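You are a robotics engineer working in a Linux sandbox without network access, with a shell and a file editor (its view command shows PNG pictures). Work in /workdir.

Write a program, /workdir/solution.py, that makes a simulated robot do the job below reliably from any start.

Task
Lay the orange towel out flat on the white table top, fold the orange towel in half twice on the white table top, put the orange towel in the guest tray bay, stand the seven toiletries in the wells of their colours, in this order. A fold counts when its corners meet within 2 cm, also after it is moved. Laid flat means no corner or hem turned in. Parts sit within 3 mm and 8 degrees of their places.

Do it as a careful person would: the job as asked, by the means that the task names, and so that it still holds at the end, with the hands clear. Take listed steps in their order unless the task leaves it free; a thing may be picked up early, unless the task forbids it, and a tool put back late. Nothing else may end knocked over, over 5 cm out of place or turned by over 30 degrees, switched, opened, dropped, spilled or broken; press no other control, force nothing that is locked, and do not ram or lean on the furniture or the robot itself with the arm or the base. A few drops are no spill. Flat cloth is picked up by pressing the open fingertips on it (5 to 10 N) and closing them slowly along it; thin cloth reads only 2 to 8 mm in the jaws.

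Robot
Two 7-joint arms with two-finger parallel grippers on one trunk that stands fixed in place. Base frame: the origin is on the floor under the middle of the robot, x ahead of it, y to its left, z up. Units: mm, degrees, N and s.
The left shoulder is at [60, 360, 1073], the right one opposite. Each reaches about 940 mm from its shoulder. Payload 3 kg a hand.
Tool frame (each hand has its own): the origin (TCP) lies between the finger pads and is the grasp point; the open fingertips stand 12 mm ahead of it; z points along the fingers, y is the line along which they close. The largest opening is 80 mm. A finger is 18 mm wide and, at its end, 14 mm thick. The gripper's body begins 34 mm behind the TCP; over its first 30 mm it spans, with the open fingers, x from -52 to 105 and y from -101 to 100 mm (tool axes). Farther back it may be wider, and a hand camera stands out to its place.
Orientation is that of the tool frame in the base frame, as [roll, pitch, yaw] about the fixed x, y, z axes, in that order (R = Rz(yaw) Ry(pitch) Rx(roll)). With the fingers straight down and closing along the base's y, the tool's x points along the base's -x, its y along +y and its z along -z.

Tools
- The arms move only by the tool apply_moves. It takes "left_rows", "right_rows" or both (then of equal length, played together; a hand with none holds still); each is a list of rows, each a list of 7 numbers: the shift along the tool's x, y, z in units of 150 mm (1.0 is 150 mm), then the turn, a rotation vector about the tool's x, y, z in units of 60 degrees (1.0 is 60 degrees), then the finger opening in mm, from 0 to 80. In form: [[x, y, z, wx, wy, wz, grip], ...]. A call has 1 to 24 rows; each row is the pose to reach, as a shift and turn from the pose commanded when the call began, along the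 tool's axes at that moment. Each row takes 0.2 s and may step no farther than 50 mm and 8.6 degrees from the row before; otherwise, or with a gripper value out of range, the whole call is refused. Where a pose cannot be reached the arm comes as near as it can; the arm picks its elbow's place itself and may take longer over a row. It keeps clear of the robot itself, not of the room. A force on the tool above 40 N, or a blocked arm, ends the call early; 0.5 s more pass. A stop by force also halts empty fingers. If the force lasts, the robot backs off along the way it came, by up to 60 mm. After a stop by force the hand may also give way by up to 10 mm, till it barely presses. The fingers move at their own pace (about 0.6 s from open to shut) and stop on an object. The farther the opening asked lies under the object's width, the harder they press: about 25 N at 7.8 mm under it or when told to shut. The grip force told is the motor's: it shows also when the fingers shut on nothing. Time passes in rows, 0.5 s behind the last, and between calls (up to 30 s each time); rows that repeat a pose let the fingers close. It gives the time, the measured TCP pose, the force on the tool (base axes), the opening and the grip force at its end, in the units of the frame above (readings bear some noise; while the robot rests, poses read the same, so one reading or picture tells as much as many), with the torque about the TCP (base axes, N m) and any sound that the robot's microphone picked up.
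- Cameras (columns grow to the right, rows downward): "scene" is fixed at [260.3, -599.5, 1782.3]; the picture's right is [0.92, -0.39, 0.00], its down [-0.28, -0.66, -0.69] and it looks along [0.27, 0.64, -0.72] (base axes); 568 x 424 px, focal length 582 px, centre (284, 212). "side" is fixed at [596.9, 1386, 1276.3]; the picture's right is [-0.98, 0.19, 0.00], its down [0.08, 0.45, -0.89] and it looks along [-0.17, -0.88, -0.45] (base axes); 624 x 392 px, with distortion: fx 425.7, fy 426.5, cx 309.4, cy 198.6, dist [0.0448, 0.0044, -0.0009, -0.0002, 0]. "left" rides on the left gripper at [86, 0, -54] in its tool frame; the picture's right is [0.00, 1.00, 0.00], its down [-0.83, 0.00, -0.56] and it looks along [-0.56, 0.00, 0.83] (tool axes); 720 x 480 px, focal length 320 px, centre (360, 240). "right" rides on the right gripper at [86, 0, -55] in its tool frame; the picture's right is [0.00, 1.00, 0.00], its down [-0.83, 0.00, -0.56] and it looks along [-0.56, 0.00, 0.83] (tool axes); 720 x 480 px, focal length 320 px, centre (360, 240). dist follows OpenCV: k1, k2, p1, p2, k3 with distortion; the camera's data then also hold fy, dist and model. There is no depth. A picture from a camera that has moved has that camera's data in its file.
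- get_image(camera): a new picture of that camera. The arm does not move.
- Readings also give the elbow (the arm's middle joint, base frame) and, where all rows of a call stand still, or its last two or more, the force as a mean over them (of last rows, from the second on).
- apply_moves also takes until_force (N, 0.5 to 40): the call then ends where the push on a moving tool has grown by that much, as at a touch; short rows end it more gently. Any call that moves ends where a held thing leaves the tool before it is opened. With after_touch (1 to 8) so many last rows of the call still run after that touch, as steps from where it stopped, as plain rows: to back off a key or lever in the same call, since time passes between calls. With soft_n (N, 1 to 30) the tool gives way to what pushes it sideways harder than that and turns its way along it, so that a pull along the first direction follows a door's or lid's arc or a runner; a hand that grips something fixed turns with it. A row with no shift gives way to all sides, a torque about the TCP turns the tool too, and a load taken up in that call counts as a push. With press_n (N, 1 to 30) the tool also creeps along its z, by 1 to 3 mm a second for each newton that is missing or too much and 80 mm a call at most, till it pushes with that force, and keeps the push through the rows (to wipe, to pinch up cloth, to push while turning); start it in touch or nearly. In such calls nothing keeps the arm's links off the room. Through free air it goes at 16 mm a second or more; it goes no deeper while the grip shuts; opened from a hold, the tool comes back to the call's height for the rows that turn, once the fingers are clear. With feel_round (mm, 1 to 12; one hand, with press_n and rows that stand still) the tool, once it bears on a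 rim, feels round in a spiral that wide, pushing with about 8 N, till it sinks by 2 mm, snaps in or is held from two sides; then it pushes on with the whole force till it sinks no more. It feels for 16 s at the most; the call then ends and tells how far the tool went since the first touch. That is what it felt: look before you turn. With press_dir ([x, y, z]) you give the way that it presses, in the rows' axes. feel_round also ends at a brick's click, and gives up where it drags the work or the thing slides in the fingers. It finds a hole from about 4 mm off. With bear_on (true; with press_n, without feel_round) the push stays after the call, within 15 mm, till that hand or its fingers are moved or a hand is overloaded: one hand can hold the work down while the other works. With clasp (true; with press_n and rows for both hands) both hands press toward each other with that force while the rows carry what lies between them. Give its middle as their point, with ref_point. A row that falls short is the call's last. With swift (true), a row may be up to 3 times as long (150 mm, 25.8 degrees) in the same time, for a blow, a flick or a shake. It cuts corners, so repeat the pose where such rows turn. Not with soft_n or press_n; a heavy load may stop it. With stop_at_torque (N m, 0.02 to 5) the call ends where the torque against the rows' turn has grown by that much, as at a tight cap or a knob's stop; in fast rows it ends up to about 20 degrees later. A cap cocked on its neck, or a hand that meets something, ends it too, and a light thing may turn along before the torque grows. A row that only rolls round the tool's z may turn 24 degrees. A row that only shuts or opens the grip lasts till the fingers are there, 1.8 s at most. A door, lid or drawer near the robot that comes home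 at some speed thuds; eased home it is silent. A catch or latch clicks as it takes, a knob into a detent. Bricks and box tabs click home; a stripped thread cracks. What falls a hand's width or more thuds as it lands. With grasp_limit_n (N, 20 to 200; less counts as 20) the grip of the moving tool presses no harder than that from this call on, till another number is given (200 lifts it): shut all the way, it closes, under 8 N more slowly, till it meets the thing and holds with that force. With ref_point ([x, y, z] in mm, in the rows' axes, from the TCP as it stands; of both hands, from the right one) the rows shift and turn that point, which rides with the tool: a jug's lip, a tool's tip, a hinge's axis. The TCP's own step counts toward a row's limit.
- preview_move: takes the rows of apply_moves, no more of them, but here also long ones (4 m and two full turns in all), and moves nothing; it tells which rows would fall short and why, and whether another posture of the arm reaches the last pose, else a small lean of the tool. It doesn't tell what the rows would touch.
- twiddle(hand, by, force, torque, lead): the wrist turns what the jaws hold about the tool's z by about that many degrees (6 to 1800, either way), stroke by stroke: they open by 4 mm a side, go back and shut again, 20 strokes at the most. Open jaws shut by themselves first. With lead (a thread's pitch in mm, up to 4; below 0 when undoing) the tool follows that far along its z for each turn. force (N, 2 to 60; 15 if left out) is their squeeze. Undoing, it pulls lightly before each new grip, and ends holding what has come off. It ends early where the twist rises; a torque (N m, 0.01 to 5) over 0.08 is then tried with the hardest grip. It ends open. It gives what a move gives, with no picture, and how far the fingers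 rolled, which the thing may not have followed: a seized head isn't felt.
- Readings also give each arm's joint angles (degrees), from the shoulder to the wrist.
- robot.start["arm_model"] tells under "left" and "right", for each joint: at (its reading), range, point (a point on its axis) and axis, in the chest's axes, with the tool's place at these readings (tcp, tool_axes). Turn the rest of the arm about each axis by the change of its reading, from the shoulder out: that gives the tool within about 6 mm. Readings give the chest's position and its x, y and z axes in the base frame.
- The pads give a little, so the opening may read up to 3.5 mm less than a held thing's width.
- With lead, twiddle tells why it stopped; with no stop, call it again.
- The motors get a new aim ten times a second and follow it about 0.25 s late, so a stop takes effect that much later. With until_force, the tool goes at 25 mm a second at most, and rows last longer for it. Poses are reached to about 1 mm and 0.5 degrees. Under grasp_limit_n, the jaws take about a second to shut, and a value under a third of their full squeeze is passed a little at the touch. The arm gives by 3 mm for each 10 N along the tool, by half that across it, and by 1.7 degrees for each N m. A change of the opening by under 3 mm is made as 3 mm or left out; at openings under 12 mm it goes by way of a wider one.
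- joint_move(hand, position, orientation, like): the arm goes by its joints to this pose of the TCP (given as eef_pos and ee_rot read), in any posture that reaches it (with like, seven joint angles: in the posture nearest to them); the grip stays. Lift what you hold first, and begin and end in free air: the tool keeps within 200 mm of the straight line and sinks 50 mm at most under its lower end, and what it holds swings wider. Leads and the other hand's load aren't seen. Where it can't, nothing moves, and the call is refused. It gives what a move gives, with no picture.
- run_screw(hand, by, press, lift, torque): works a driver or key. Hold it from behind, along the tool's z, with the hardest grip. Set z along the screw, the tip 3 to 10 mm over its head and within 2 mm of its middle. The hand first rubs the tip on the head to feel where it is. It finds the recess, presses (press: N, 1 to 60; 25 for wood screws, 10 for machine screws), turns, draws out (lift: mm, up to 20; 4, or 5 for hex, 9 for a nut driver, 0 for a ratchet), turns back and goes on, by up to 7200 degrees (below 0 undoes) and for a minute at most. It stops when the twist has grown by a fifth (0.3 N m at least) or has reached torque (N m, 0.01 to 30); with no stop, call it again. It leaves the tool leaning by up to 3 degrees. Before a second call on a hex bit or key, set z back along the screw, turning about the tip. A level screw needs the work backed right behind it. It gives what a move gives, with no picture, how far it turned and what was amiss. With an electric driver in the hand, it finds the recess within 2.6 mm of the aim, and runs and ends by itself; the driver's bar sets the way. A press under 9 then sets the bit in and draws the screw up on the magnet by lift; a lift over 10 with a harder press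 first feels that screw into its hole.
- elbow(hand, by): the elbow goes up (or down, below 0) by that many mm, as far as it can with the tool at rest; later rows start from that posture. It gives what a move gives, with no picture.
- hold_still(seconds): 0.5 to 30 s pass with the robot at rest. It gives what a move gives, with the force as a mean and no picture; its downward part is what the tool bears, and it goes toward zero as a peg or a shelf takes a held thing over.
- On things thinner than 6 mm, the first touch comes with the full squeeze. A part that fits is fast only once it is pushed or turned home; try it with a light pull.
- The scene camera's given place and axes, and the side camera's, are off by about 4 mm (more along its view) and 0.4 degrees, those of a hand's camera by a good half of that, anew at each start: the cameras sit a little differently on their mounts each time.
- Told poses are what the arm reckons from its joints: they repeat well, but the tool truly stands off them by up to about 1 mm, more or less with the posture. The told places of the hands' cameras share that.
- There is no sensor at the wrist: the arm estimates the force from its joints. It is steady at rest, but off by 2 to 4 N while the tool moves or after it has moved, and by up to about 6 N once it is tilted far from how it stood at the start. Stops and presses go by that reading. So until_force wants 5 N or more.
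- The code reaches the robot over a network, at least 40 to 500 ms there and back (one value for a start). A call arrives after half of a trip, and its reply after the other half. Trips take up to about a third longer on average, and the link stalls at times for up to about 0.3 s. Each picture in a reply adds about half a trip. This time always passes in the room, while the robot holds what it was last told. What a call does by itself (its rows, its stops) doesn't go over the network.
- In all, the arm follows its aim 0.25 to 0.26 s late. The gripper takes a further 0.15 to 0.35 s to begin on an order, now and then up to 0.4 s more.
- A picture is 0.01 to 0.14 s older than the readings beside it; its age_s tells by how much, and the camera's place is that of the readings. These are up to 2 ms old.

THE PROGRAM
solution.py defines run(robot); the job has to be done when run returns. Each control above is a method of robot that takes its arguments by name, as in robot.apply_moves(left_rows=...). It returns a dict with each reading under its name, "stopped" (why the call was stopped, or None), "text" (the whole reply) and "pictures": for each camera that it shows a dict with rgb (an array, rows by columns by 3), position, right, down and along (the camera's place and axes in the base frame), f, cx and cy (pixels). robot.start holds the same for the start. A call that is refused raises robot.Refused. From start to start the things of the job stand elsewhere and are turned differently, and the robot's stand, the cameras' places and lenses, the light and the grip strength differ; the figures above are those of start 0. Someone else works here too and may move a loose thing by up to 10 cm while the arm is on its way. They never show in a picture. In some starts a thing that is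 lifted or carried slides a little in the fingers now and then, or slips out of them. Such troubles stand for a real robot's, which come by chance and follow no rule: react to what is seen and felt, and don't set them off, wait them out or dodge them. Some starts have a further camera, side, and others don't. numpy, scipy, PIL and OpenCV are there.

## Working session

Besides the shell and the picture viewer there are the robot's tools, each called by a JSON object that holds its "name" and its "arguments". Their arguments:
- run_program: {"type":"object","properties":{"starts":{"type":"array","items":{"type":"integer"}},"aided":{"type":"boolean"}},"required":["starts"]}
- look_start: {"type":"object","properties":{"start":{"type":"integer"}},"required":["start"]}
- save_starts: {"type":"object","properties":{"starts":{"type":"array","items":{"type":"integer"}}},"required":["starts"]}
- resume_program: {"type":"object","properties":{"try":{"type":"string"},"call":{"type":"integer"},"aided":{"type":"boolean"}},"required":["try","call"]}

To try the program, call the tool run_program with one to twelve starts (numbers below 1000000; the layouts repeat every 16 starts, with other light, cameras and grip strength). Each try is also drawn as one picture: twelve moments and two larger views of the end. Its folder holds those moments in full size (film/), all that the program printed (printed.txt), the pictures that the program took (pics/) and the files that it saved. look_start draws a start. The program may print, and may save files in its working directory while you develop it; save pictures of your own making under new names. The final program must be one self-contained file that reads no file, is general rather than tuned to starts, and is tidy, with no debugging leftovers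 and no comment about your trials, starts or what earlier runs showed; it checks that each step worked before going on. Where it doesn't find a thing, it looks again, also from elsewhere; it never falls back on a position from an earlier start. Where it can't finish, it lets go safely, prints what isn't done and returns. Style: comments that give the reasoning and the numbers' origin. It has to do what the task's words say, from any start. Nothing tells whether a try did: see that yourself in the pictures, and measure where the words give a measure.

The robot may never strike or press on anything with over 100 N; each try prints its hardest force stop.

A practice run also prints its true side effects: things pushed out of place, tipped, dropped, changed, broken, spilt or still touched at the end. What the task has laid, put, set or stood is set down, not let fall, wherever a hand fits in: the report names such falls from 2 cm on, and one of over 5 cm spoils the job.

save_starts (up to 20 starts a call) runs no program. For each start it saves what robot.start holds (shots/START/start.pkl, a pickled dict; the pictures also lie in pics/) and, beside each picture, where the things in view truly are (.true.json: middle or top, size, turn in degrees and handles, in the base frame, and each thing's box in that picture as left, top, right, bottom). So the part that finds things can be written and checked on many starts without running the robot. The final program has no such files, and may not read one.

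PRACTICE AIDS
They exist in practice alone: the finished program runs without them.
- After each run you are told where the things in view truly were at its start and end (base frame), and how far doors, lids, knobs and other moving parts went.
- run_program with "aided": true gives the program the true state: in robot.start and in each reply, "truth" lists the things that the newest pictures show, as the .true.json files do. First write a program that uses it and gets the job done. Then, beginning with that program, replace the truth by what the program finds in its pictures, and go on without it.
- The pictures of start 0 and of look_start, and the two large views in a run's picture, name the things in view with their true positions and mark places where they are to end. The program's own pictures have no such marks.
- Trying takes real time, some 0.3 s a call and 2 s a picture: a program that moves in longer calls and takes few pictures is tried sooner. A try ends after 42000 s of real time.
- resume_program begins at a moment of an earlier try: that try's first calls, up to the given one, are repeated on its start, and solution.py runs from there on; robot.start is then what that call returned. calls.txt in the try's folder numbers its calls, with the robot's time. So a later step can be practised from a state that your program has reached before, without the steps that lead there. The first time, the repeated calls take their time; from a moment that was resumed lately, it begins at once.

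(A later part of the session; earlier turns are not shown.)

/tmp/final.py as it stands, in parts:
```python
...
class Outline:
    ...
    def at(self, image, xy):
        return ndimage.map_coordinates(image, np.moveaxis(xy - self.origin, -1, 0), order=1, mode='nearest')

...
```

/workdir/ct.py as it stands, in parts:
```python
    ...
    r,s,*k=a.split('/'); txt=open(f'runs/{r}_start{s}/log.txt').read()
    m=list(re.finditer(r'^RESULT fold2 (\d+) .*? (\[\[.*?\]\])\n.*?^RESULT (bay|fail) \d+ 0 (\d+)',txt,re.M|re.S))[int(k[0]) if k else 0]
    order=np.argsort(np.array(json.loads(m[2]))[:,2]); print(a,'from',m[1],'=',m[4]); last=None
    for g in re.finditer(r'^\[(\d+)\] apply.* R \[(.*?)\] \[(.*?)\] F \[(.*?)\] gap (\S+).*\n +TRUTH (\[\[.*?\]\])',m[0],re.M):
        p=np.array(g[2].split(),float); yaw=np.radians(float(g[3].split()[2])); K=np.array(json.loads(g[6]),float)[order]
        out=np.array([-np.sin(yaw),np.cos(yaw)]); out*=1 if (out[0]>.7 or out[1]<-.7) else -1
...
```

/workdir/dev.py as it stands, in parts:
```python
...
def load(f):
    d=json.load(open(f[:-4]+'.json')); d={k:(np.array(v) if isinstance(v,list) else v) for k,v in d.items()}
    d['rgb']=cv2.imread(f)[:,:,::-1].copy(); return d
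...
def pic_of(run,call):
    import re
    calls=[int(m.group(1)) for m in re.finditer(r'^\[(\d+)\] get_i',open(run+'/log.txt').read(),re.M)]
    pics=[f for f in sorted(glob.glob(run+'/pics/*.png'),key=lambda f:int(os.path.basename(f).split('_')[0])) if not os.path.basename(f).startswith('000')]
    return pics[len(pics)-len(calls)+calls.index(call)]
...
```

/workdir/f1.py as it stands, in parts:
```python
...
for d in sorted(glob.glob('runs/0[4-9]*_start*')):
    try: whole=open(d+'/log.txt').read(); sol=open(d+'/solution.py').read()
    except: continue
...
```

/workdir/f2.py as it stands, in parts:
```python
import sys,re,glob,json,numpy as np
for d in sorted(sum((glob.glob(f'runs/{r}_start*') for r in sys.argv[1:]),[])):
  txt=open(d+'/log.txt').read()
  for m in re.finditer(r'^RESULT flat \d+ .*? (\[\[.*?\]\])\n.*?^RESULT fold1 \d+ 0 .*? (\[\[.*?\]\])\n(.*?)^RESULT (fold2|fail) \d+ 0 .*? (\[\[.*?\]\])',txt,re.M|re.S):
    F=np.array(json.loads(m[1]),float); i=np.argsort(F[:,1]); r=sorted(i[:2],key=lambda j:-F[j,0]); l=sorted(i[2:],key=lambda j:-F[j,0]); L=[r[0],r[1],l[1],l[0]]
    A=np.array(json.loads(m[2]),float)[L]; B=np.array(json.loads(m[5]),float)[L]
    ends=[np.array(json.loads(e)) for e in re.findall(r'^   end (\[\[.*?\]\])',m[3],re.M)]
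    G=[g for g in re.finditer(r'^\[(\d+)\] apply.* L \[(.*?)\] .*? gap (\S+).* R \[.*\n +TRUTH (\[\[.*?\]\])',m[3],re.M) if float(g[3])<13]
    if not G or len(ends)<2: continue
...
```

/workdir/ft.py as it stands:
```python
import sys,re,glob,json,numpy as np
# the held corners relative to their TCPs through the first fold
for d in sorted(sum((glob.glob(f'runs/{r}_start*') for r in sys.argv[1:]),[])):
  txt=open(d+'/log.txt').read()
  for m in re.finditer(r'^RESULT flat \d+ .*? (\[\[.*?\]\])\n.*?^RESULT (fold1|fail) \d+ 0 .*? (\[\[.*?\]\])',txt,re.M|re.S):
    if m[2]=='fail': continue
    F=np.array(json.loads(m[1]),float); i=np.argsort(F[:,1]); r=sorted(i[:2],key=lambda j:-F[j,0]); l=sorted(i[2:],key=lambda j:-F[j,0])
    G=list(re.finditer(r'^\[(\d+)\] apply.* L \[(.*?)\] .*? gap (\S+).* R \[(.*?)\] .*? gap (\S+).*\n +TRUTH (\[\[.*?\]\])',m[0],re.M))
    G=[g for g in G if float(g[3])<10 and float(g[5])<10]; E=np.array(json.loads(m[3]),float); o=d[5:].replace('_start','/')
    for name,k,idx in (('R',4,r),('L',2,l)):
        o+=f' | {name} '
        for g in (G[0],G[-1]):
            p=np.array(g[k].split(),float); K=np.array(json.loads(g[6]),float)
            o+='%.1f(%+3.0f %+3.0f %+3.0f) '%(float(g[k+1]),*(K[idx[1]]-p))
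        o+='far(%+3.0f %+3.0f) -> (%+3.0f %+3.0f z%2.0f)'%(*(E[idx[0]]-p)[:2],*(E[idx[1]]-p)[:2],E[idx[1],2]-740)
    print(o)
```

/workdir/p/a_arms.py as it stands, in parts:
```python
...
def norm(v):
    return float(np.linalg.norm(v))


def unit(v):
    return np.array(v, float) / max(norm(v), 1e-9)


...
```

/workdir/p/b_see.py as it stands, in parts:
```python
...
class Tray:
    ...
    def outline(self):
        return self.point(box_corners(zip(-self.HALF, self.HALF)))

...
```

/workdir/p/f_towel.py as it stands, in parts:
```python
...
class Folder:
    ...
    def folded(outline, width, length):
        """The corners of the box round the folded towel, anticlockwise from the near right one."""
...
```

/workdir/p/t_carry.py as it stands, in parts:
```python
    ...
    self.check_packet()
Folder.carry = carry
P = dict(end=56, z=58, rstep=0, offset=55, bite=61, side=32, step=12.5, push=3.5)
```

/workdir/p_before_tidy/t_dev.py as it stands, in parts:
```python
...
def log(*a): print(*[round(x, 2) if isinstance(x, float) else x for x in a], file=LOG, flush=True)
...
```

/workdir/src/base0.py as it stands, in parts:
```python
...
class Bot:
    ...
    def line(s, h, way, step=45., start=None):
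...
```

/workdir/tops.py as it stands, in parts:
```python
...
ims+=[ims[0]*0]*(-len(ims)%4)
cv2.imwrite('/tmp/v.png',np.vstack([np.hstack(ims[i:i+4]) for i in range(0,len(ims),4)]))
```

```bash
cd /workdir && sed -i 's/gap (\\S+)\.\* R \\\[\.\*/gap (\\S+) .*/' f2.py && python3 - <<'E'
s=open('/workdir/f2.py').read()
s=s.replace(r"apply.* L \[(.*?)\] .*? gap",r"apply.*? L \[(.*?)\] .*? gap")
open('/workdir/f2.py','w').write(s)
E
grep -n "G=" f2.py; python3 f2.py 083 078
```

```text
8:    G=[g for g in re.finditer(r'^\[(\d+)\] apply.*? L \[(.*?)\] .*? gap (\S+) .*\n +TRUTH (\[\[.*?\]\])',m[3],re.M) if float(g[3])<13]
078/128 L3-L4 ( +2 -12) seen ( +3  +2) pinch (-52 -34) 6.9 | L2-L1 ( -3  +2) seen ( +1  +0) rel (-52 +35) | L1 moved ( -1  -2) L2 ( +0  +1) L3 ( -1  -4) L4 ( -1  +1)
078/129 L3-L4 ( -3 -20) seen ( -2  -1) pinch (-56 -37) 6.4 | L2-L1 ( +0  +6) seen ( +2  +3) rel (-49 +40) | L1 moved ( +0  -2) L2 ( +3  +4) L3 ( +4 +10) L4 ( +8  +9)
078/130 L3-L4 ( +2 -11) seen ( +6  -1) pinch (-48 -37) 10.1 | L2-L1 ( +1  +3) seen ( +2  +0) rel (-51 +35) | L1 moved ( -1  -3) L2 ( +2  +0) L3 ( -3  +0) L4 ( -5  +5)
078/131 L3-L4 ( +2 -12) seen ( +4  -1) pinch (-50 -37) 6.6 | L2-L1 ( -2  +1) seen ( +0  +0) rel (-53 +36) | L1 moved ( +0  -5) L2 ( +0  -4) L3 ( -4  -8) L4 ( -5  -3)
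078/132 L3-L4 ( +7 -12) seen ( +7  -1) pinch (-46 -38) 6.8 | L2-L1 ( +0  +0) seen ( +2  -1) rel (-52 +34) | L1 moved ( +0  -4) L2 ( +3  -4) L3 ( +0 -10) L4 ( -3  -2)
078/134 L3-L4 ( -3 -17) seen ( +2  -2) pinch (-52 -38) 6.7 | L2-L1 ( +1  +3) seen ( +2  +2) rel (-51 +39) | L1 moved ( +1  +0) L2 ( +2  +3) L3 ( -1 +10) L4 ( +3  +9)
078/138 L3-L4 ( +7 -13) seen (+11  -1) pinch (-42 -37) 6.5 | L2-L1 ( -3  +2) seen ( +1  +0) rel (-50 +37) | L1 moved ( -2 -10) L2 ( -4  -9) L3 ( -4 -13) L4 (-11  -5)
078/140 L3-L4 ( +5 -11) seen (+10  -2) pinch (-44 -39) 6.7 | L2-L1 ( -3  +2) seen ( +0  +0) rel (-55 +36) | L1 moved ( +0  -3) L2 ( +1  +0) L3 ( -7  -8) L4 (-11  +0)
078/141 L3-L4 ( +4 -14) seen ( +5  +0) pinch (-48 -37) 7.8 | L2-L1 ( -4  +0) seen ( +2  -3) rel (-50 +31) | L1 moved ( +0  -1) L2 ( +0  -1) L3 ( +0  -2) L4 ( -2  +1)
078/142 L3-L4 ( +3 -18) seen ( +7  -1) pinch (-47 -38) 7.2 | L2-L1 ( -4  +2) seen ( -3  -1) rel (-57 +35) | L1 moved ( +0  -1) L2 ( -1  +1) L3 ( -8  +4) L4 (-12  +2)
083/152 L3-L4 ( +2 -15) seen ( +8  -4) pinch (-46 -40) 6.9 | L2-L1 ( -3  +1) seen ( +0  -2) rel (-52 +34) | L1 moved ( -1  -3) L2 ( +0  -2) L3 ( -6  -8) L4 ( -8  -1)
083/152 L3-L4 ( +1 -13) seen ( +6  -1) pinch (-47 -38) 7.2 | L2-L1 ( +0  +0) seen ( +2  +1) rel (-51 +37) | L1 moved ( +0  -1) L2 ( +2  +0) L3 ( -2  +1) L4 ( -1  +5)
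083/153 L3-L4 (-18 -12) seen ( -4  +0) pinch (-58 -34) 7.1 | L2-L1 ( -2  +7) seen ( +2  +5) rel (-51 +40) | L1 moved ( +0  -1) L2 ( +0  +6) L3 (-12  +5) L4 ( +9  +9)
083/153 L3-L4 ( +3 -13) seen ( +6  +0) pinch (-48 -37) 6.5 | L2-L1 ( +8  +8) seen ( +7  +2) rel (-46 +37) | L1 moved ( +0  -5) L2 ( +7  +2) L3 ( +1  -7) L4 ( +0  +1)
083/154 L3-L4 ( -3 -10) seen ( -2  -2) pinch (-55 -39) 8.5 | L2-L1 ( +2  -1) seen ( +4  -3) rel (-47 +33) | L1 moved ( -2  -7) L2 ( +3  -7) L3 ( +3  -9) L4 (+10  -1)
083/155 L3-L4 ( -2 -14) seen ( +0  -1) pinch (-52 -40) 7.2 | L2-L1 ( -2  -1) seen ( +1  -2) rel (-52 +32) | L1 moved ( +1  -3) L2 ( +0  -4) L3 ( +0  -3) L4 ( +3  +0)
083/156 L3-L4 ( -7 -11) seen ( +0  +0) pinch (-54 -37) 6.9 | L2-L1 ( -3  +4) seen ( +2  -1) rel (-52 +35) | L1 moved ( -1  -2) L2 ( +2  +2) L3 ( -7  -4) L4 ( +1  +1)
083/157 L3-L4 ( +0  -7) seen ( +1  -2) pinch (-55 -34) 8.1 | L2-L1 ( +7 +13) seen (+11  +4) rel (-40 +42) | L1 moved ( -2  -6) L2 ( +9  +6) L3 (+11  -3) L4 (+13  +7)
083/158 L3-L4 ( +2 -12) seen ( +9  +0) pinch (-45 -34) 6.9 | L2-L1 ( -3  +2) seen ( +0  +0) rel (-52 +36) | L1 moved ( +0  -1) L2 ( -1  +2) L3 ( -6  -1) L4 ( -9  +3)
083/159 L3-L4 ( +1 -11) seen ( +6  +1) pinch (-47 -36) 7.3 | L2-L1 ( -3  +0) seen ( +3  +0) rel (-50 +35) | L1 moved ( +0  -1) L2 ( +2  -1) L3 ( -2  -1) L4 ( -3  +3)
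083/159 L3-L4 ( -9 -13) seen ( -1  +0) pinch (-55 -34) 6.8 | L2-L1 ( +2  +0) seen ( +4  -1) rel (-46 +36) | L1 moved ( -1  -2) L2 ( +3  -2) L3 ( +1  +2) L4 (+11  +5)
083/161 L3-L4 ( +5 -11) seen ( +8  +1) pinch (-45 -37) 6.4 | L2-L1 ( +1  +0) seen ( +5  +1) rel (-50 +36) | L1 moved ( +0  -4) L2 ( +4  -3) L3 ( +0  -8) L4 ( -4  +0)
083/164 L3-L4 ( +2 -14) seen ( +7  -1) pinch (-47 -38) 6.5 | L2-L1 ( -4  +1) seen ( -1  -1) rel (-53 +35) | L1 moved ( +0  -2) L2 ( -1  -2) L3 ( -5  -4) L4 (-11  -1)
083/165 L3-L4 ( +5 -10) seen ( +6  +2) pinch (-48 -35) 7.2 | L2-L1 ( +3  +3) seen ( +5  +0) rel (-48 +36) | L1 moved ( +0  -2) L2 ( +5  +1) L3 ( +2  -1) L4 ( -2  +6)
083/165 L3-L4 ( -2 -14) seen ( +7  +0) pinch (-48 -35) 7.2 | L2-L1 ( +2  -1) seen ( +4  -4) rel (-50 +33) | L1 moved ( +0  -4) L2 ( +4  -4) L3 ( -5 -12) L4 ( -2  -2)
083/166 L3-L4 ( +6 -14) seen (+10  +0) pinch (-44 -39) 6.8 | L2-L1 ( +1  -1) seen ( +3  -2) rel (-50 +32) | L1 moved ( +1  -2) L2 ( +3  -3) L3 ( +0  -8) L4 ( -4  -1)
083/166 L3-L4 ( +5 -12) seen (+11  +0) pinch (-44 -34) 6.5 | L2-L1 ( -5  +1) seen ( -1  +2) rel (-52 +39) | L1 moved ( +1  -1) L2 ( -1  +0) L3 ( -6  -5) L4 (-10  +4)
083/166 L3-L4 ( +5 -12) seen ( +8  -3) pinch (-45 -38) 6.8 | L2-L1 ( +0  +3) seen ( +2  +2) rel (-51 +38) | L1 moved ( +2  -1) L2 ( +2  +0) L3 ( -2  -2) L4 ( -4  +4)
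```

```bash
cd /workdir && cat p/d_outline.py; cat dev.py; cat ow.py | head -30
```

```text
# ---------------------------------------------------------------- the towel as seen from above

# `sides` point along the outline and `inward` between them; `bend` is how far the outline strays from the sides.
Corner = collections.namedtuple('Corner', 'point angle sides inward bend')


class Outline:
    """The towel in one picture, drawn on a level plane with a 1 mm grid."""

    def __init__(self, picture, room, z=TABLE + LAYER):
        self.origin = np.array([room.near - 40, room.right])
        points = grid(np.arange(self.origin[0], room.far), np.arange(room.right, room.left + 10), z)
        self.rgb, seen = picture.sample(picture.rgb, points), picture.sample(picture.clear, points) > .99
        orange = ndimage.binary_opening((picture.sample(picture.colour('towel'), points) > .5) & seen, iterations=2)
        self.mask = ndimage.binary_fill_holes(largest(orange))
        self.area = self.mask.sum() / (WIDTH * LENGTH)      # as a share of the flat towel's
        if self.area < .02:
            raise Trouble('the towel is not in view')
        self.points = points[self.mask][:, :2]
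        self.centre = self.points.mean(0)
        self.unseen = ndimage.binary_dilation(~seen, iterations=4)
        self.whole = not np.any(self.mask & self.unseen)
        # The contour runs anticlockwise in steps of 1 mm.
        line = max(cv2.findContours(self.mask.astype(np.uint8), cv2.RETR_EXTERNAL, cv2.CHAIN_APPROX_NONE)[0], key=len)
        line = ndimage.gaussian_filter1d(line[:, 0, ::-1].astype(float), 1.2, axis=0, mode='wrap')
        line = line if cv2.contourArea(line.astype(np.float32), True) > 0 else line[::-1]
        run = np.cumsum(np.linalg.norm(line - np.roll(line, 1, axis=0), axis=1))
        line = np.stack([np.interp(np.arange(run[-1]), run, v, period=run[-1]) for v in line.T], 1)
        self.contour = self.origin + line
        self.corners = [corner for corner in self.find_corners()
                        if corner.point[0] > room.near and corner.point[1] < room.left]

    def at(self, image, xy):
        return ndimage.map_coordinates(image, np.moveaxis(xy - self.origin, -1, 0), order=1, mode='nearest')

    def find_corners(self, arm=32):
        """Where the outline bends most sharply, judged over `arm` to either side."""
        back, ahead = (np.roll(self.contour, by, axis=0) - self.contour for by in (arm, -arm))
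        angles = (bearing(back.T) - bearing(ahead.T)) % 360
        corners = []
        for i in np.nonzero((angles == ndimage.minimum_filter1d(angles, 41, mode='wrap')) & (angles < 130))[0]:
            if self.at(self.unseen, self.contour[i:i + 1])[0]:
                continue
            # Blur rounds the tip, so the corner is taken where its two sides would meet.
            sides = [self.contour.take(i + way * np.arange(6, arm + 6), axis=0, mode='wrap') for way in (-1, 1)]
            a, b = (unit(side[-8:].mean(0) - side[:8].mean(0)) for side in sides)
            bend = max(np.ptp(side @ normal(u)) for side, u in zip(sides, (a, b)))
            levels = [side.mean(0) @ normal(u) for side, u in zip(sides, (a, b))]
            point = np.linalg.lstsq([normal(a), normal(b)], levels, rcond=None)[0]
            if norm(point - self.contour[i]) > 6:
                point, bend = self.contour[i], bend + 3
            corners.append(Corner(point, (bearing(a) - bearing(b)) % 360, (a, b), unit(a + b), bend))
        return corners

    def edge(self, start, end):
        """The share of the way between two points along which a hem or its shadow shows."""
        along = unit(end - start)
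        offsets = grid(np.arange(20, norm(end - start) - 20), np.arange(-30, 31.), 0)
        band = start + offsets[..., :2] @ np.array([along, normal(along)])
        light = self.at(self.rgb[..., 0] + self.rgb[..., 2], band)
        steps = np.abs(ndimage.gaussian_filter(np.log(light + .02), (5, 1.2), order=(0, 1)))[::4]
        best = np.zeros(steps.shape[1])
        # The best path that strays by 1 mm in 4 at most; a hem changes the light by 3 % a millimetre or more.
        for row in np.minimum(steps / .03, 1):
            best = ndimage.maximum_filter1d(best, 3) + row
        return best.max() / len(steps)
import json,cv2,numpy as np,pickle,glob,os
def load(f):
    d=json.load(open(f[:-4]+'.json')); d={k:(np.array(v) if isinstance(v,list) else v) for k,v in d.items()}
    d['rgb']=cv2.imread(f)[:,:,::-1].copy(); return d
def things(s):
    T={}
    for f in glob.glob(f'shots/{s}/pics/*.true.json'):
        for t in json.load(open(f))['things']: T[t['name']]=t
    return T
def proj(p,X):
    d=np.asarray(X,float)-p['position']; z=d@p['along']
    return np.stack([p['cx']+p['f']*(d@p['right'])/z,p['cy']+p['f']*(d@p['down'])/z],-1)
def ortho(p,x0,x1,y0,y1,z=743,s=1.):
    X,Y=np.meshgrid(np.arange(x0,x1,s),np.arange(y0,y1,s),indexing='ij')
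    uv=proj(p,np.stack([X,Y,np.full(X.shape,z)],-1)).astype(np.float32)-.5
    return cv2.remap(p['rgb'],uv[...,0],uv[...,1],cv2.INTER_CUBIC)
def pic_of(run,call):
    import re
    calls=[int(m.group(1)) for m in re.finditer(r'^\[(\d+)\] get_i',open(run+'/log.txt').read(),re.M)]
    pics=[f for f in sorted(glob.glob(run+'/pics/*.png'),key=lambda f:int(os.path.basename(f).split('_')[0])) if not os.path.basename(f).startswith('000')]
    return pics[len(pics)-len(calls)+calls.index(call)]
def draw(o,pts=(),label=''):
    im=np.ascontiguousarray(np.clip(o.rgb*200,0,255).astype(np.uint8)[...,::-1])
    f=lambda p: tuple((np.array(p[:2])-o.origin)[::-1].round().astype(int).tolist())
    for k in o.corners:
        cv2.circle(im,f(k.point),6,(0,255,0),1); cv2.putText(im,'%.0f/%.1f'%(k.angle,k.bend),f(k.point),0,.5,(255,0,0))
    for q in pts: cv2.circle(im,f(q),2,(255,0,255),-1)
    return im
import sys,re,glob,json,types,numpy as np
from dev import load,pic_of
src=''.join(open(f'p/{n}.py').read() for n in ('a_arms','b_see','c_room','d_outline','e_bottles','f_towel'))
G={'log':lambda*a:0,'show':lambda*a:0}; exec(src,G)
for run in sys.argv[1:]:
  for d in sorted(glob.glob(f'runs/{run}_start*')):
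    txt=open(d+'/log.txt').read()
    for m in re.finditer(r'^   over rim.*\nRESULT bay (\d+) 0 (\d+) (.*)',txt,re.M):
        K=np.array(json.loads(m[3]),float); K=K[np.argsort(K[:,2])]; c=K.mean(0)
        room=types.SimpleNamespace(near=c[0]-330,far=c[0]+100,right=c[1]-250,left=c[1]+150)
        o=G['Outline'](G['Picture'](load(pic_of(d,int(m[1])))),room,761.)
        box=G['Folder'].folded(o,238.5,147.5); unit=G['unit']
        a,b=((o.contour-box[1])@np.array([unit(box[0]-box[1]),unit(box[2]-box[1])]).T).T
        print(d[5:].replace('_start','/'),'spread',m[2],'lat',(K[1:,1]-K[0,1]).astype(int),'along',(K[1:,0]-K[0,0]).astype(int),'w',[round(np.ptp(b[a<k])) for k in (20,30,45)],'mid',round(np.ptp(b[abs(a-120)<10])))
```

```bash
cd /workdir && cat > ref.py <<'E'
import sys,re,glob,json,types,numpy as np,pickle,cv2
from dev import load,pic_of
src=''.join(open(f'p/{n}.py').read() for n in ('a_arms','b_see','c_room','d_outline','e_bottles','f_towel'))
G={'log':lambda*a:0,'show':lambda*a:0}; exec(src,G); unit=G['unit']; out=[]
for d in sorted(sum((glob.glob(f'runs/{r}_start*') for r in sys.argv[1:]),[])):
  txt=open(d+'/log.txt').read()
  for m in re.finditer(r'^RESULT flat \d+ .*? (\[\[.*?\]\])\n.*?^RESULT fold1 \d+ 0 .*? (\[\[.*?\]\])\n(.*?)^RESULT (fold2|fail) \d+ 0 .*? (\[\[.*?\]\])',txt,re.M|re.S):
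    F=np.array(json.loads(m[1]),float); i=np.argsort(F[:,1]); r=sorted(i[:2],key=lambda j:-F[j,0]); l=sorted(i[2:],key=lambda j:-F[j,0]); L=[r[0],r[1],l[1],l[0]]
    A=np.array(json.loads(m[2]),float)[L]
    E=re.findall(r'^\[(\d+)\] get_i[^\n]*\n(?:     [^\n]*\n)*   outline[^\n]*\n   end (\[\[.*?\]\]) (\[\[.*?\]\])',m[3],re.M)
    if len(E)<2: continue
    for k,(n,f,df) in enumerate(E):
        end=np.array(json.loads(f))-np.array(json.loads(df)); along=unit((A[3]-A[0])[:2]); inward=-along if k==0 else along
        c=end.mean(0); room=types.SimpleNamespace(near=c[0]-100,far=c[0]+150,right=c[1]-300,left=c[1]+300)
        o=G['Outline'](G['Picture'](load(pic_of(d,int(n)))),room,743.)
        out.append((d[5:].replace('_start','/'),k,end,inward,o.contour[o.at(o.unseen.astype(float),o.contour)<.5],A[3 if k==0 else 0],A[2 if k==0 else 1]))
pickle.dump(out,open('/tmp/ref.pkl','wb'))
im=np.full((900,1300,3),255,np.uint8)
for j,(name,k,end,inward,C,B,T) in enumerate(out[:60]):
    across=np.array([inward[1],-inward[0]]); across*=np.sign(across[0]); q=(C-B[:2])@np.array([inward,across]).T; t=(T-B)[:2]@np.array([inward,across]).T
    x0,y0=30+(j%6)*215,45+(j//6)*88
    cv2.line(im,(x0,y0),(x0+180,y0),(200,200,200))
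    for a,b in q[(q[:,1]>-12)&(q[:,0]<190)]: cv2.circle(im,(int(x0+a),int(y0-3*b)),0,(0,0,0))
    cv2.circle(im,(int(x0+t[0]),int(y0-3*t[1])),2,(0,0,255)); cv2.putText(im,name+'LR'[k],(x0+60,y0+30),0,.4,(255,0,0))
cv2.imwrite('/tmp/v.png',im)
E
python3 ref.py 083 078
```

```text
(no output)
```

View /tmp/v.png

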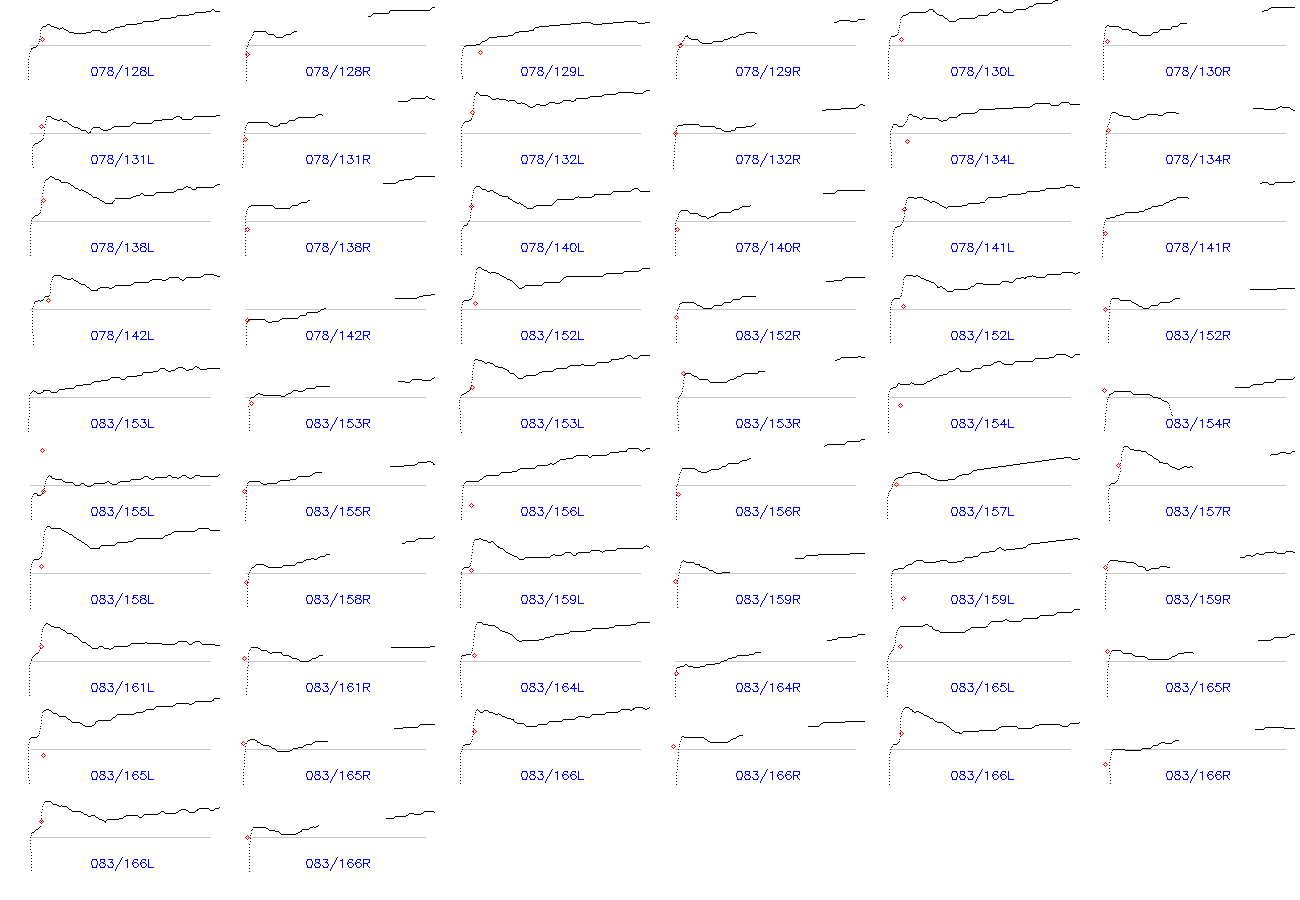

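```bash
cd /workdir && cat > ct2.py <<'E'
import sys,re,glob,json,numpy as np
rows=[]
for d in sorted(sum((glob.glob(f'runs/{r}_start*') for r in sys.argv[1:]),[])):
  txt=open(d+'/log.txt').read(); sol=open(d+'/solution.py').read()
  P=re.findall(r'^P = dict\((.*)\)',sol,re.M)
  for m in re.finditer(r'^RESULT fold2 (\d+) .*? (\[\[.*?\]\])\n.*?^RESULT (bay|fail) \d+ 0 (\d+) (\[\[.*?\]\])',txt,re.M|re.S):
    A=np.array(json.loads(m[2]),float); order=np.argsort(A[:,2]); A=A[order]; B=np.array(json.loads(m[5]),float)[order]; S=[]
    for g in re.finditer(r'^\[(\d+)\] apply.* R \[(.*?)\] \[(.*?)\] F \[(.*?)\] gap (\S+).*\n +TRUTH (\[\[.*?\]\])',m[0],re.M):
        p=np.array(g[2].split(),float); yaw=np.radians(float(g[3].split()[2])); K=np.array(json.loads(g[6]),float)[order]
        out=np.array([-np.sin(yaw),np.cos(yaw)]); out*=1 if (out[0]>.7 or out[1]<-.7) else -1
        F=np.array([[*out,0],[-out[1],out[0],0],[0,0,1]]); S.append((float(g[5]),p[2],((K-p)@F.T)))
    pre=[s for s in S if s[0]>55 and s[1]<775]; held=[s for s in S if s[0]<18]
    if not pre or not held: continue
    short=(B[1:,0]-B[0,0]).mean()+(A[1:,1]-A[0,1]).mean()
    rows.append((short,d[5:].replace('_start','/'),'pre L1 (%+3.0f %+3.0f)'%tuple(pre[0][2][0][:2]),'L2 (%+3.0f %+3.0f)'%tuple(pre[0][2][1][:2]),'held',*['(%+3.0f %+3.0f %+3.0f)'%tuple(held[-1][2][k]) for k in (0,1,3)],held[0][0],held[-1][0],'='+m[4],P[-1].replace(' ','') [:52] if 'Folder.carry = carry' in sol else ''))
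for r in sorted(rows): print('%+3.0f'%r[0],*r[1:])
E
python3 ct2.py 078 083 06[0-9] 07[0-7] 079 080 081 | cut -c1-190
```

```text
 -1 083/153 pre L1 (+25 +38) L2 (+18 +38) held (+21 +30 -11) (+21 +30  +6) (-19 +38 +33) 12.9 11.6 =27 
 -0 083/165 pre L1 (+13 +46) L2 (+13 +49) held (+22 +36  -3) (+16 +42  +8) (-17 +36 +35) 12.2 11.0 =11 
 +0 064/124 pre L1 (+14 +45) L2 (+23 +47) held (-13 +39 +35) (+18 +44  +4) (+20 +46 -12) 15.0 12.2 =13 offset=55,bite=54,side=0
 +1 078/134 pre L1 (+22 +43) L2 (+19 +44) held (+30 +25  +2) (+26 +31  +3) (-17 +39 +36) 13.7 12.2 =10 
 +1 083/156 pre L1 (+18 +42) L2 (+14 +45) held (+19 +34 -16) (+12 +39  +0) (-22 +32 +34) 12.9 11.4 =17 
 +1 078/129 pre L1 (+25 +38) L2 (+19 +40) held (+24 +28  -7) (+20 +31  +5) (-23 +34 +33) 13.2 12.2 =14 
 +1 061/123 pre L1 (+20 +43) L2 (+14 +45) held (+19 +17 -34) (+25 +18  +5) ( -2 +39 +38) 12.5 11.2 =14 offset=55,bite=54,side=0
 +1 083/161 pre L1 (+18 +46) L2 (+18 +50) held (+20 +38  -8) (+14 +46  +1) (-12 +37 +35) 12.8 11.2 =9 
 +1 083/166 pre L1 (+19 +52) L2 (+17 +52) held (+28 +40 -14) (+21 +47  +3) (-11 +41 +36) 13.3 11.8 =16 
 +2 066/123 pre L1 (+23 +53) L2 (+17 +55) held (+30 +36 -20) (+27 +44  +9) (-10 +51 +37) 12.5 11.9 =14 offset=55,bite=61,side=32,step=12.5,push=3.5
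 +2 078/132 pre L1 (+16 +46) L2 (+16 +48) held (+27 +34 -13) (+21 +42  +3) (-13 +37 +34) 12.7 11.6 =14 
 +3 069/123 pre L1 (+23 +32) L2 (+17 +32) held (+16 +26 -10) (+15 +26  -1) ( +1 +26 +35) 12.9 11.9 =11 offset=55,bite=61,side=32,step=12.5,push=3.5
 +3 068/126 pre L1 (+16 +39) L2 (+17 +37) held (+12 +37  -0) (+15 +35 -12) (+14 +30  +2) 14.4 11.8 =9 offset=55,bite=61,side=32,step=12.5,push=3.5
 +4 078/131 pre L1 (+18 +50) L2 (+17 +50) held (+28 +35 -12) (+26 +40  -5) ( -2 +40 +38) 13.6 11.6 =9 
 +4 078/138 pre L1 (+16 +51) L2 (+15 +49) held (+23 +48 -12) (+19 +47  -5) (-31 +28 +29) 14.1 12.2 =9 
 +4 078/140 pre L1 (+17 +58) L2 (+14 +59) held (+22 +50  -6) (+14 +55  +4) (-17 +40 +36) 13.3 11.7 =13 
 +5 083/154 pre L1 (+19 +34) L2 (+19 +39) held (+22 +18 -27) (+20 +28  -2) (-15 +33 +36) 15.7 12.1 =20 
 +6 079/124 pre L1 (+17 +43) L2 (+26 +46) held (-13 +41 +36) (+22 +40  +1) (+18 +44 -17) 15.0 12.9 =15 end=56,z=58,rstep=0,offset=55,bite=61,side=32,step=1
 +6 078/130 pre L1 (+21 +47) L2 (+18 +50) held (+32 +24 -28) (+34 +43  -4) ( +8 +42 +36) 13.4 12.2 =15 
 +7 083/157 pre L1 (+23 +30) L2 (+11 +40) held (+17 +19  -5) (+22 +29  +1) (-20 +37 +33) 12.6 11.5 =19 
 +8 075/124 pre L1 (+20 +44) L2 (+29 +46) held (-15 +40 +41) (+20 +41  +5) (+24 +41 -15) 15.0 12.9 =19 end=56,z=58,rstep=0,offset=55,bite=61,side=32,step=1
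 +8 083/159 pre L1 (+22 +35) L2 (+22 +39) held (+18 +29 -13) (+17 +30  -1) ( -8 +38 +35) 13.8 12.0 =15 
+10 078/142 pre L1 (+21 +57) L2 (+19 +56) held (+28 +41 -22) (+26 +43  -4) ( -2 +41 +38) 12.6 11.1 =13 
+10 083/166 pre L1 (+16 +49) L2 (+16 +51) held (+26 +43 -13) (+26 +38  +1) (-23 +36 +37) 14.6 12.1 =19 
+10 073/124 pre L1 (+20 +44) L2 (+29 +46) held (-12 +41 +41) (+19 +42  +5) (+26 +37 -16) 15.0 12.9 =22 offset=55,bite=61,side=32,step=12.5,push=3.5
+11 071/126 pre L1 (+22 +46) L2 (+23 +44) held (+23 +37  -4) (+23 +34 -10) (+19 +35  +6) 14.1 11.8 =17 offset=55,bite=61,side=32,step=12.5,push=3.5
+12 083/152 pre L1 (+19 +51) L2 (+18 +53) held (+25 +45 -14) (+20 +44  +4) (-11 +40 +37) 16.2 12.9 =21 
+12 083/158 pre L1 (+22 +54) L2 (+20 +53) held (+30 +40 -19) (+28 +41  -1) ( +7 +42 +35) 13.7 11.8 =15 
+16 076/123 pre L1 (+30 +41) L2 (+24 +42) held (+23 +32  -2) (+20 +30  +6) (-14 +41 +35) 13.9 12.2 =19 end=56,z=58,rstep=0,offset=55,bite=61,side=32,step=1
+18 083/164 pre L1 (+19 +55) L2 (+18 +54) held (+25 +48 -15) (+24 +44  +0) ( -4 +42 +38) 14.8 12.5 =26 
+19 072/123 pre L1 (+30 +40) L2 (+23 +41) held (+17 +33  -8) (+21 +31  -5) (+11 +37 +36) 13.2 12.2 =23 offset=55,bite=61,side=32,step=12.5,push=3.5
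+21 077/124 pre L1 (+20 +44) L2 (+28 +46) held (-31 +40 +30) ( +9 +44 +10) (+32 +28  -4) 15.0 12.2 =31 end=56,z=58,rstep=0,offset=55,bite=61,side=32,step=1
+22 083/166 pre L1 (+17 +55) L2 (+16 +52) held (+19 +52  -9) (+12 +47  +2) (-15 +37 +35) 14.6 12.4 =33 
+24 083/159 pre L1 (+20 +47) L2 (+21 +49) held (+24 +37 -18) (+26 +38  -3) ( -1 +39 +35) 13.5 12.2 =30 
+27 063/126 pre L1 (+15 +49) L2 (+16 +48) held (+21 +39  +5) (+12 +36 -29) (+24 +31  +8) 12.2 9.6 =36 offset=55,bite=54,side=0
+29 083/165 pre L1 (+19 +45) L2 (+16 +49) held (+14 +34 -27) (+20 +43  -0) (-28 +29 +31) 10.6 9.5 =33 
+186 070/124 pre L1 (+11 +34) L2 (+20 +37) held ( -5 +32 +35) (+16 +32  +7) (-140 -110 -68) 13.6 10.1 =247 offset=55,bite=61,side=32,step=12.5,push=3.5
```

```bash
cd /workdir && cat > sil.py <<'E'
import sys,re,glob,json,types,os,numpy as np,pickle,cv2
from dev import load
src=''.join(open(f'p/{n}.py').read() for n in ('a_arms','b_see','c_room','d_outline','e_bottles','f_towel'))
G={'log':lambda*a:0,'show':lambda*a:0}; exec(src,G); unit=G['unit']; out=[]
T=[(565,340),(665,-60),(565,40),(665,-60),(615,-10),(565,40),(665,-60),(665,40),(615,-60),(615,-10),(715,-60),(615,-60),(665,-60),(565,-60),(565,-10),(615,90)]
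from dev import pic_of
for d in sorted(sum((glob.glob(f'runs/{r}_start*') for r in sys.argv[1:]),[])):
    txt=open(d+'/log.txt').read()
    for m in re.finditer(r'^   over rim(.*)\nRESULT bay (\d+) 0 (\d+) (.*)',txt,re.M):
        K=np.array(json.loads(m[4]),float); K=K[np.argsort(K[:,2])]; c=K.mean(0)
        room=types.SimpleNamespace(near=c[0]-330,far=c[0]+100,right=c[1]-250,left=c[1]+150)
        calls=[int(n) for n in re.findall(r'^\[(\d+)\] get_i',txt[:m.start()],re.M)]
        side='apart' in m[1]
        top=G['Outline'](G['Picture'](load(pic_of(d,calls[-2 if side else -1]))),room,761.)
        s=G['Outline'](G['Picture'](load(pic_of(d,calls[-1]))),room,749.).contour if side else None
        try: box=G['Folder'].folded(top,238.5,147.5)
        except Exception: continue
        out.append((d[5:].replace('_start','/'),int(m[3]),K,box,top.contour,s))
pickle.dump(out,open('/tmp/sil.pkl','wb'))
im=np.full((220*((len(out)+5)//6),1320,3),255,np.uint8)
for j,(name,sp,K,box,C,S) in enumerate(sorted(out,key=lambda t:t[1])):
    o=np.array([170+(j%6)*220,70+(j//6)*220]); f=lambda P:(o+(P[...,:2]-box[2])*[2.5,-2.5]).round().astype(int)
    for P,col in ((C,(0,0,0)),(S,(255,120,0))):
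        if P is not None:
            for q in f(P[np.abs(P-box[2]).max(1)<58]): cv2.circle(im,tuple(q.tolist()),0,col,2)
    for k,q in enumerate(f(K)): cv2.putText(im,str(k+1),tuple((q+[-3,4]).tolist()),0,.35,(0,0,255))
    cv2.putText(im,f'{name} ={sp}',tuple((o+[-140,110]).tolist()),0,.45,(0,120,0))
cv2.imwrite('/tmp/v.png',im)
E
python3 sil.py 078 083 080 081
```

```text
(no output)
```

View /tmp/v.png

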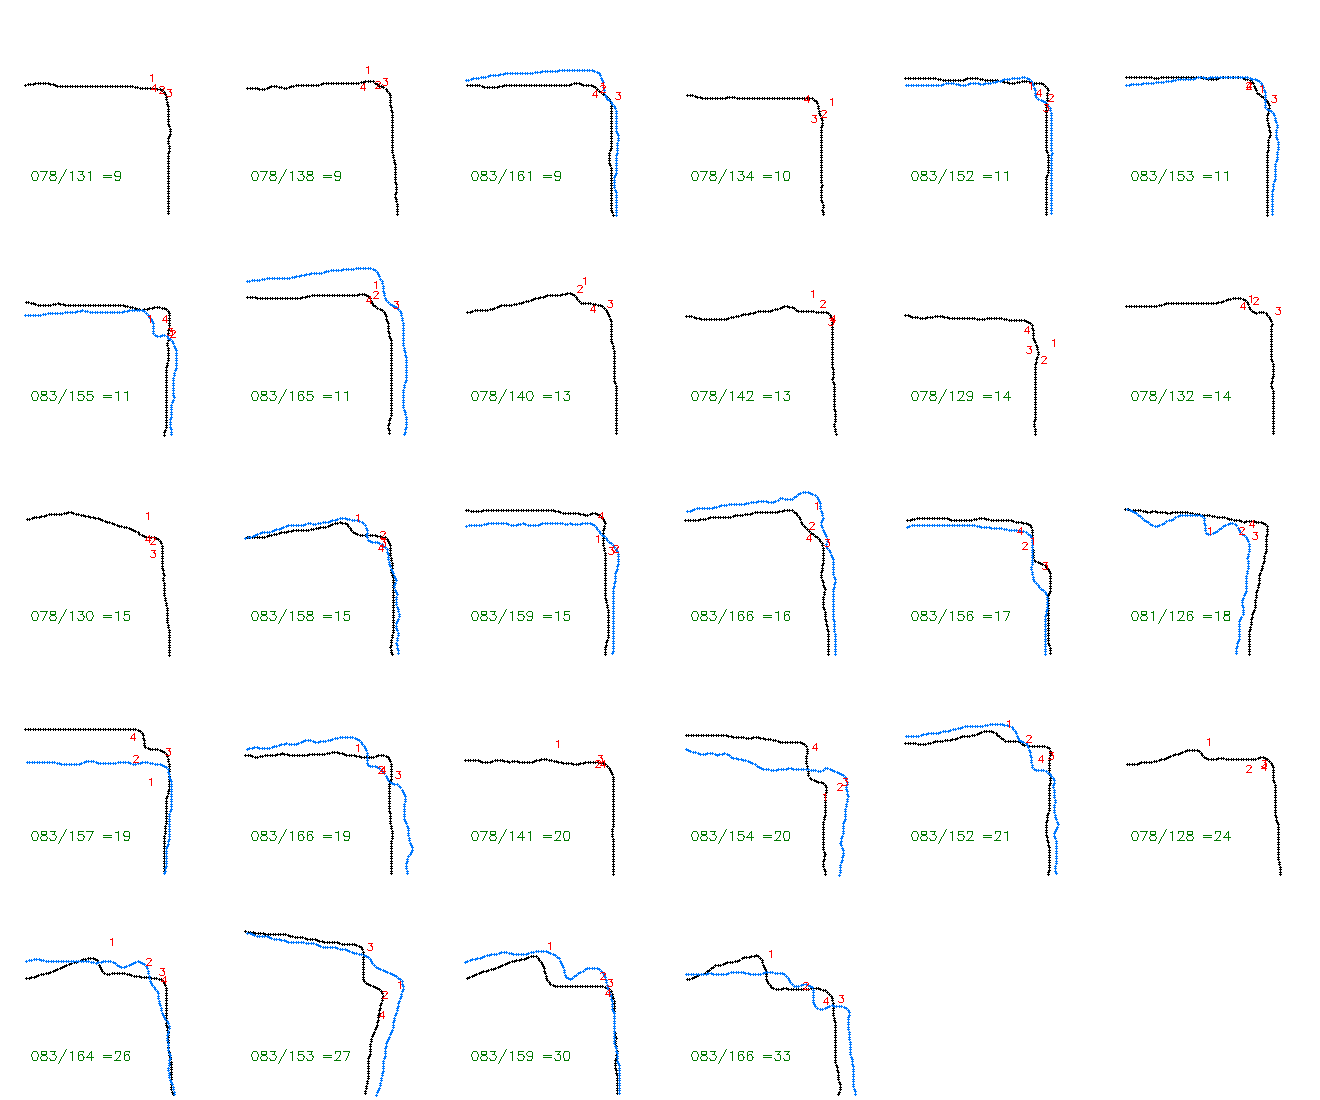

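```bash
cd /workdir && python3 sil.py 078 083 080 081 059 057 && cat > sil2.py <<'E'
import pickle,numpy as np
bearing=lambda v:np.degrees(np.arctan2(v[1],v[0])); unit=lambda v:v/np.linalg.norm(v)
for name,sp,K,box,C,S in sorted(pickle.load(open('/tmp/sil.pkl','rb')),key=lambda t:t[1]):
    left=unit(box[2]+box[3]-box[0]-box[1]); out=np.array([left[1],-left[0]]); o=''
    for arm,lim in ((4,200),(5,200),(5,207)):
        back,ahead=(np.roll(C,by,0)-C for by in (arm,-arm)); ang=(bearing(back.T)-bearing(ahead.T))%360
        D=(box[2]-C)@np.array([left,out]).T; ok=(ang>lim)&(D.max(1)<50)
        from scipy import ndimage
        ok&=ang==ndimage.maximum_filter1d(ang,9,mode='wrap')
        o+=' | '+' '.join('%d,%d/%d'%(*d,a) for d,a in zip(D[ok],ang[ok])).ljust(24)
    print(name,str(sp).rjust(3),o)
E
python3 sil2.py | cut -c1-72
```

```text
059/127   4  |                          |                          |    
057/110   7  |                          |                          |    
059/123   9  |                          |                          |    
078/131   9  |                          |                          |    
078/138   9  | 4,41/201                 |                          |    
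083/161   9  | 35,1/204                 | 35,1/201                 |    
057/102  10  |                          |                          |    
057/106  10  | 18,5/205                 |                          |    
057/109  10  |                          |                          |    
078/134  10  |                          |                          |    
057/111  11  |                          |                          |    
059/116  11  | 11,6/211                 | 11,6/210                 | 11,
059/117  11  |                          |                          |    
083/152  11  | 5,15/201                 | 5,15/200                 |    
083/153  11  | 9,5/207 3,23/201         | 9,5/202 3,23/201         |    
083/155  11  | 8,11/204                 | 8,11/202                 |    
083/165  11  | 5,6/209                  | 5,6/202                  |    
057/105  12  |                          |                          |    
057/108  12  |                          |                          |    
057/103  13  |                          |                          |    
057/107  13  | 29,5/205                 | 29,5/201                 |    
078/140  13  | 4,12/227                 | 4,12/222                 | 4,1
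078/142  13  | 7,12/201                 | 7,12/200                 |    
078/129  14  | 11,28/200                |                          |    
078/132  14  | 37,1/203 8,6/232         | 37,1/200 7,7/229         | 7,7
059/114  15  | 6,13/208                 | 6,13/207                 | 6,1
059/115  15  |                          |                          |    
059/126  15  | 24,6/234                 | 24,6/232                 | 24,
078/130  15  | 10,10/204                | 10,10/203                |    
083/158  15  | 8,14/220                 | 8,14/220                 | 8,1
083/159  15  | 2,9/200                  |                          |    
057/104  16  | 15,7/218                 | 15,7/219                 | 15,
083/166  16  | 26,3/206                 | 26,3/205                 |    
083/156  17  | 19,6/239                 | 19,6/238                 | 19,
081/126  18  |                          |                          |    
083/157  19  | 7,9/245                  | 7,9/247                  | 7,9
083/166  19  |                          | 10,9/200                 |    
078/141  20  |                          |                          |    
083/154  20  | 19,7/231                 | 19,7/234                 | 19,
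083/152  21  | 6,9/202 4,17/214         | 4,17/213                 | 4,1
078/128  24  | 9,25/222                 | 9,25/225                 | 9,2
059/124  25  | 10,14/221                | 10,14/228                | 10,
083/164  26  | 7,26/235                 | 7,26/238                 | 7,2
059/113  27  | 11,14/213                | 11,14/215                | 11,
083/153  27  | 14,8/236                 | 14,8/239                 | 14,
083/159  30  | 45,1/200 11,24/228       | 11,24/233                | 11,
083/166  33  | 13,24/227                | 12,25/238                | 12,
```

```bash
cd /workdir && python3 ft.py 05{2,3,4,5,6,7,8,9} 078 083 2>/dev/null | python3 -c "
import sys,re
R=[]
for l in sys.stdin:
    for m in re.finditer(r'\| (\w) (\S+?)\((.*?)\) (\S+?)\((.*?)\) far\((.*?)\) -> \((.*?) z',l):
        R.append((m[1],float(m[4]),int(m[7].split()[0]),m[5],l.split()[0]))
for h in 'LR':
    print(h,' '.join('%.1f:%d'%r[1:3] for r in sorted(R) if r[0]==h))
print([r for r in R if r[1]<4])"
```

```text
L 2.6:15 3.0:25 3.1:24 3.7:32 4.0:28 4.0:28 4.0:29 4.0:34 4.0:34 4.0:35 4.1:28 4.1:33 4.2:32 4.2:33 4.2:34 4.2:34 4.2:35 4.3:27 4.3:27 4.3:30 4.3:31 4.3:34 4.3:34 4.3:34 4.3:35 4.3:35 4.3:36 4.4:32 4.4:34 4.4:34 4.4:35 4.4:35 4.4:35 4.4:37 4.5:31 4.5:33 4.5:33 4.5:34 4.5:34 4.5:34 4.6:33 4.6:33 4.6:33 4.6:34 4.6:35 4.6:37 4.7:30 4.7:31 4.7:33 4.7:34 4.7:34 4.7:36 4.7:37 4.7:37 4.8:31 4.8:33 4.8:34 4.8:34 4.8:36 4.8:37 4.9:34 4.9:38 5.0:32 5.9:28 6.1:31 6.3:31 6.3:35 6.3:35 6.5:34 6.5:34 6.6:36
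R 3.3:28 3.8:25 4.0:26 4.0:27 4.0:28 4.0:28 4.1:22 4.1:26 4.1:27 4.2:24 4.2:26 4.2:26 4.2:28 4.2:29 4.2:29 4.2:30 4.2:30 4.2:30 4.3:24 4.3:25 4.3:26 4.3:26 4.3:27 4.3:28 4.3:30 4.3:30 4.4:23 4.4:23 4.4:24 4.4:24 4.4:24 4.4:27 4.4:28 4.4:28 4.4:28 4.4:28 4.4:28 4.4:29 4.4:29 4.4:29 4.4:35 4.5:25 4.5:26 4.5:27 4.5:29 4.5:30 4.6:19 4.6:26 4.6:27 4.6:28 4.6:28 4.6:30 4.6:31 4.7:29 4.7:30 4.7:34 4.8:23 4.8:25 4.8:25 4.8:27 4.8:29 4.9:26 5.2:26 5.8:35 5.9:22 5.9:24 5.9:29 5.9:32 6.0:28 6.2:25 6.3:25
[('R', 3.8, 25, ' -3 -11 -10', '054/86'), ('R', 3.3, 28, ' -1 -16  -2', '059/123'), ('L', 3.7, 32, ' -2 +16  -2', '059/126'), ('L', 2.6, 15, ' -1 +19  +2', '083/153'), ('L', 3.0, 25, ' +0 +11 +10', '083/156'), ('L', 3.1, 24, ' +1 +20  +0', '083/159')]
```

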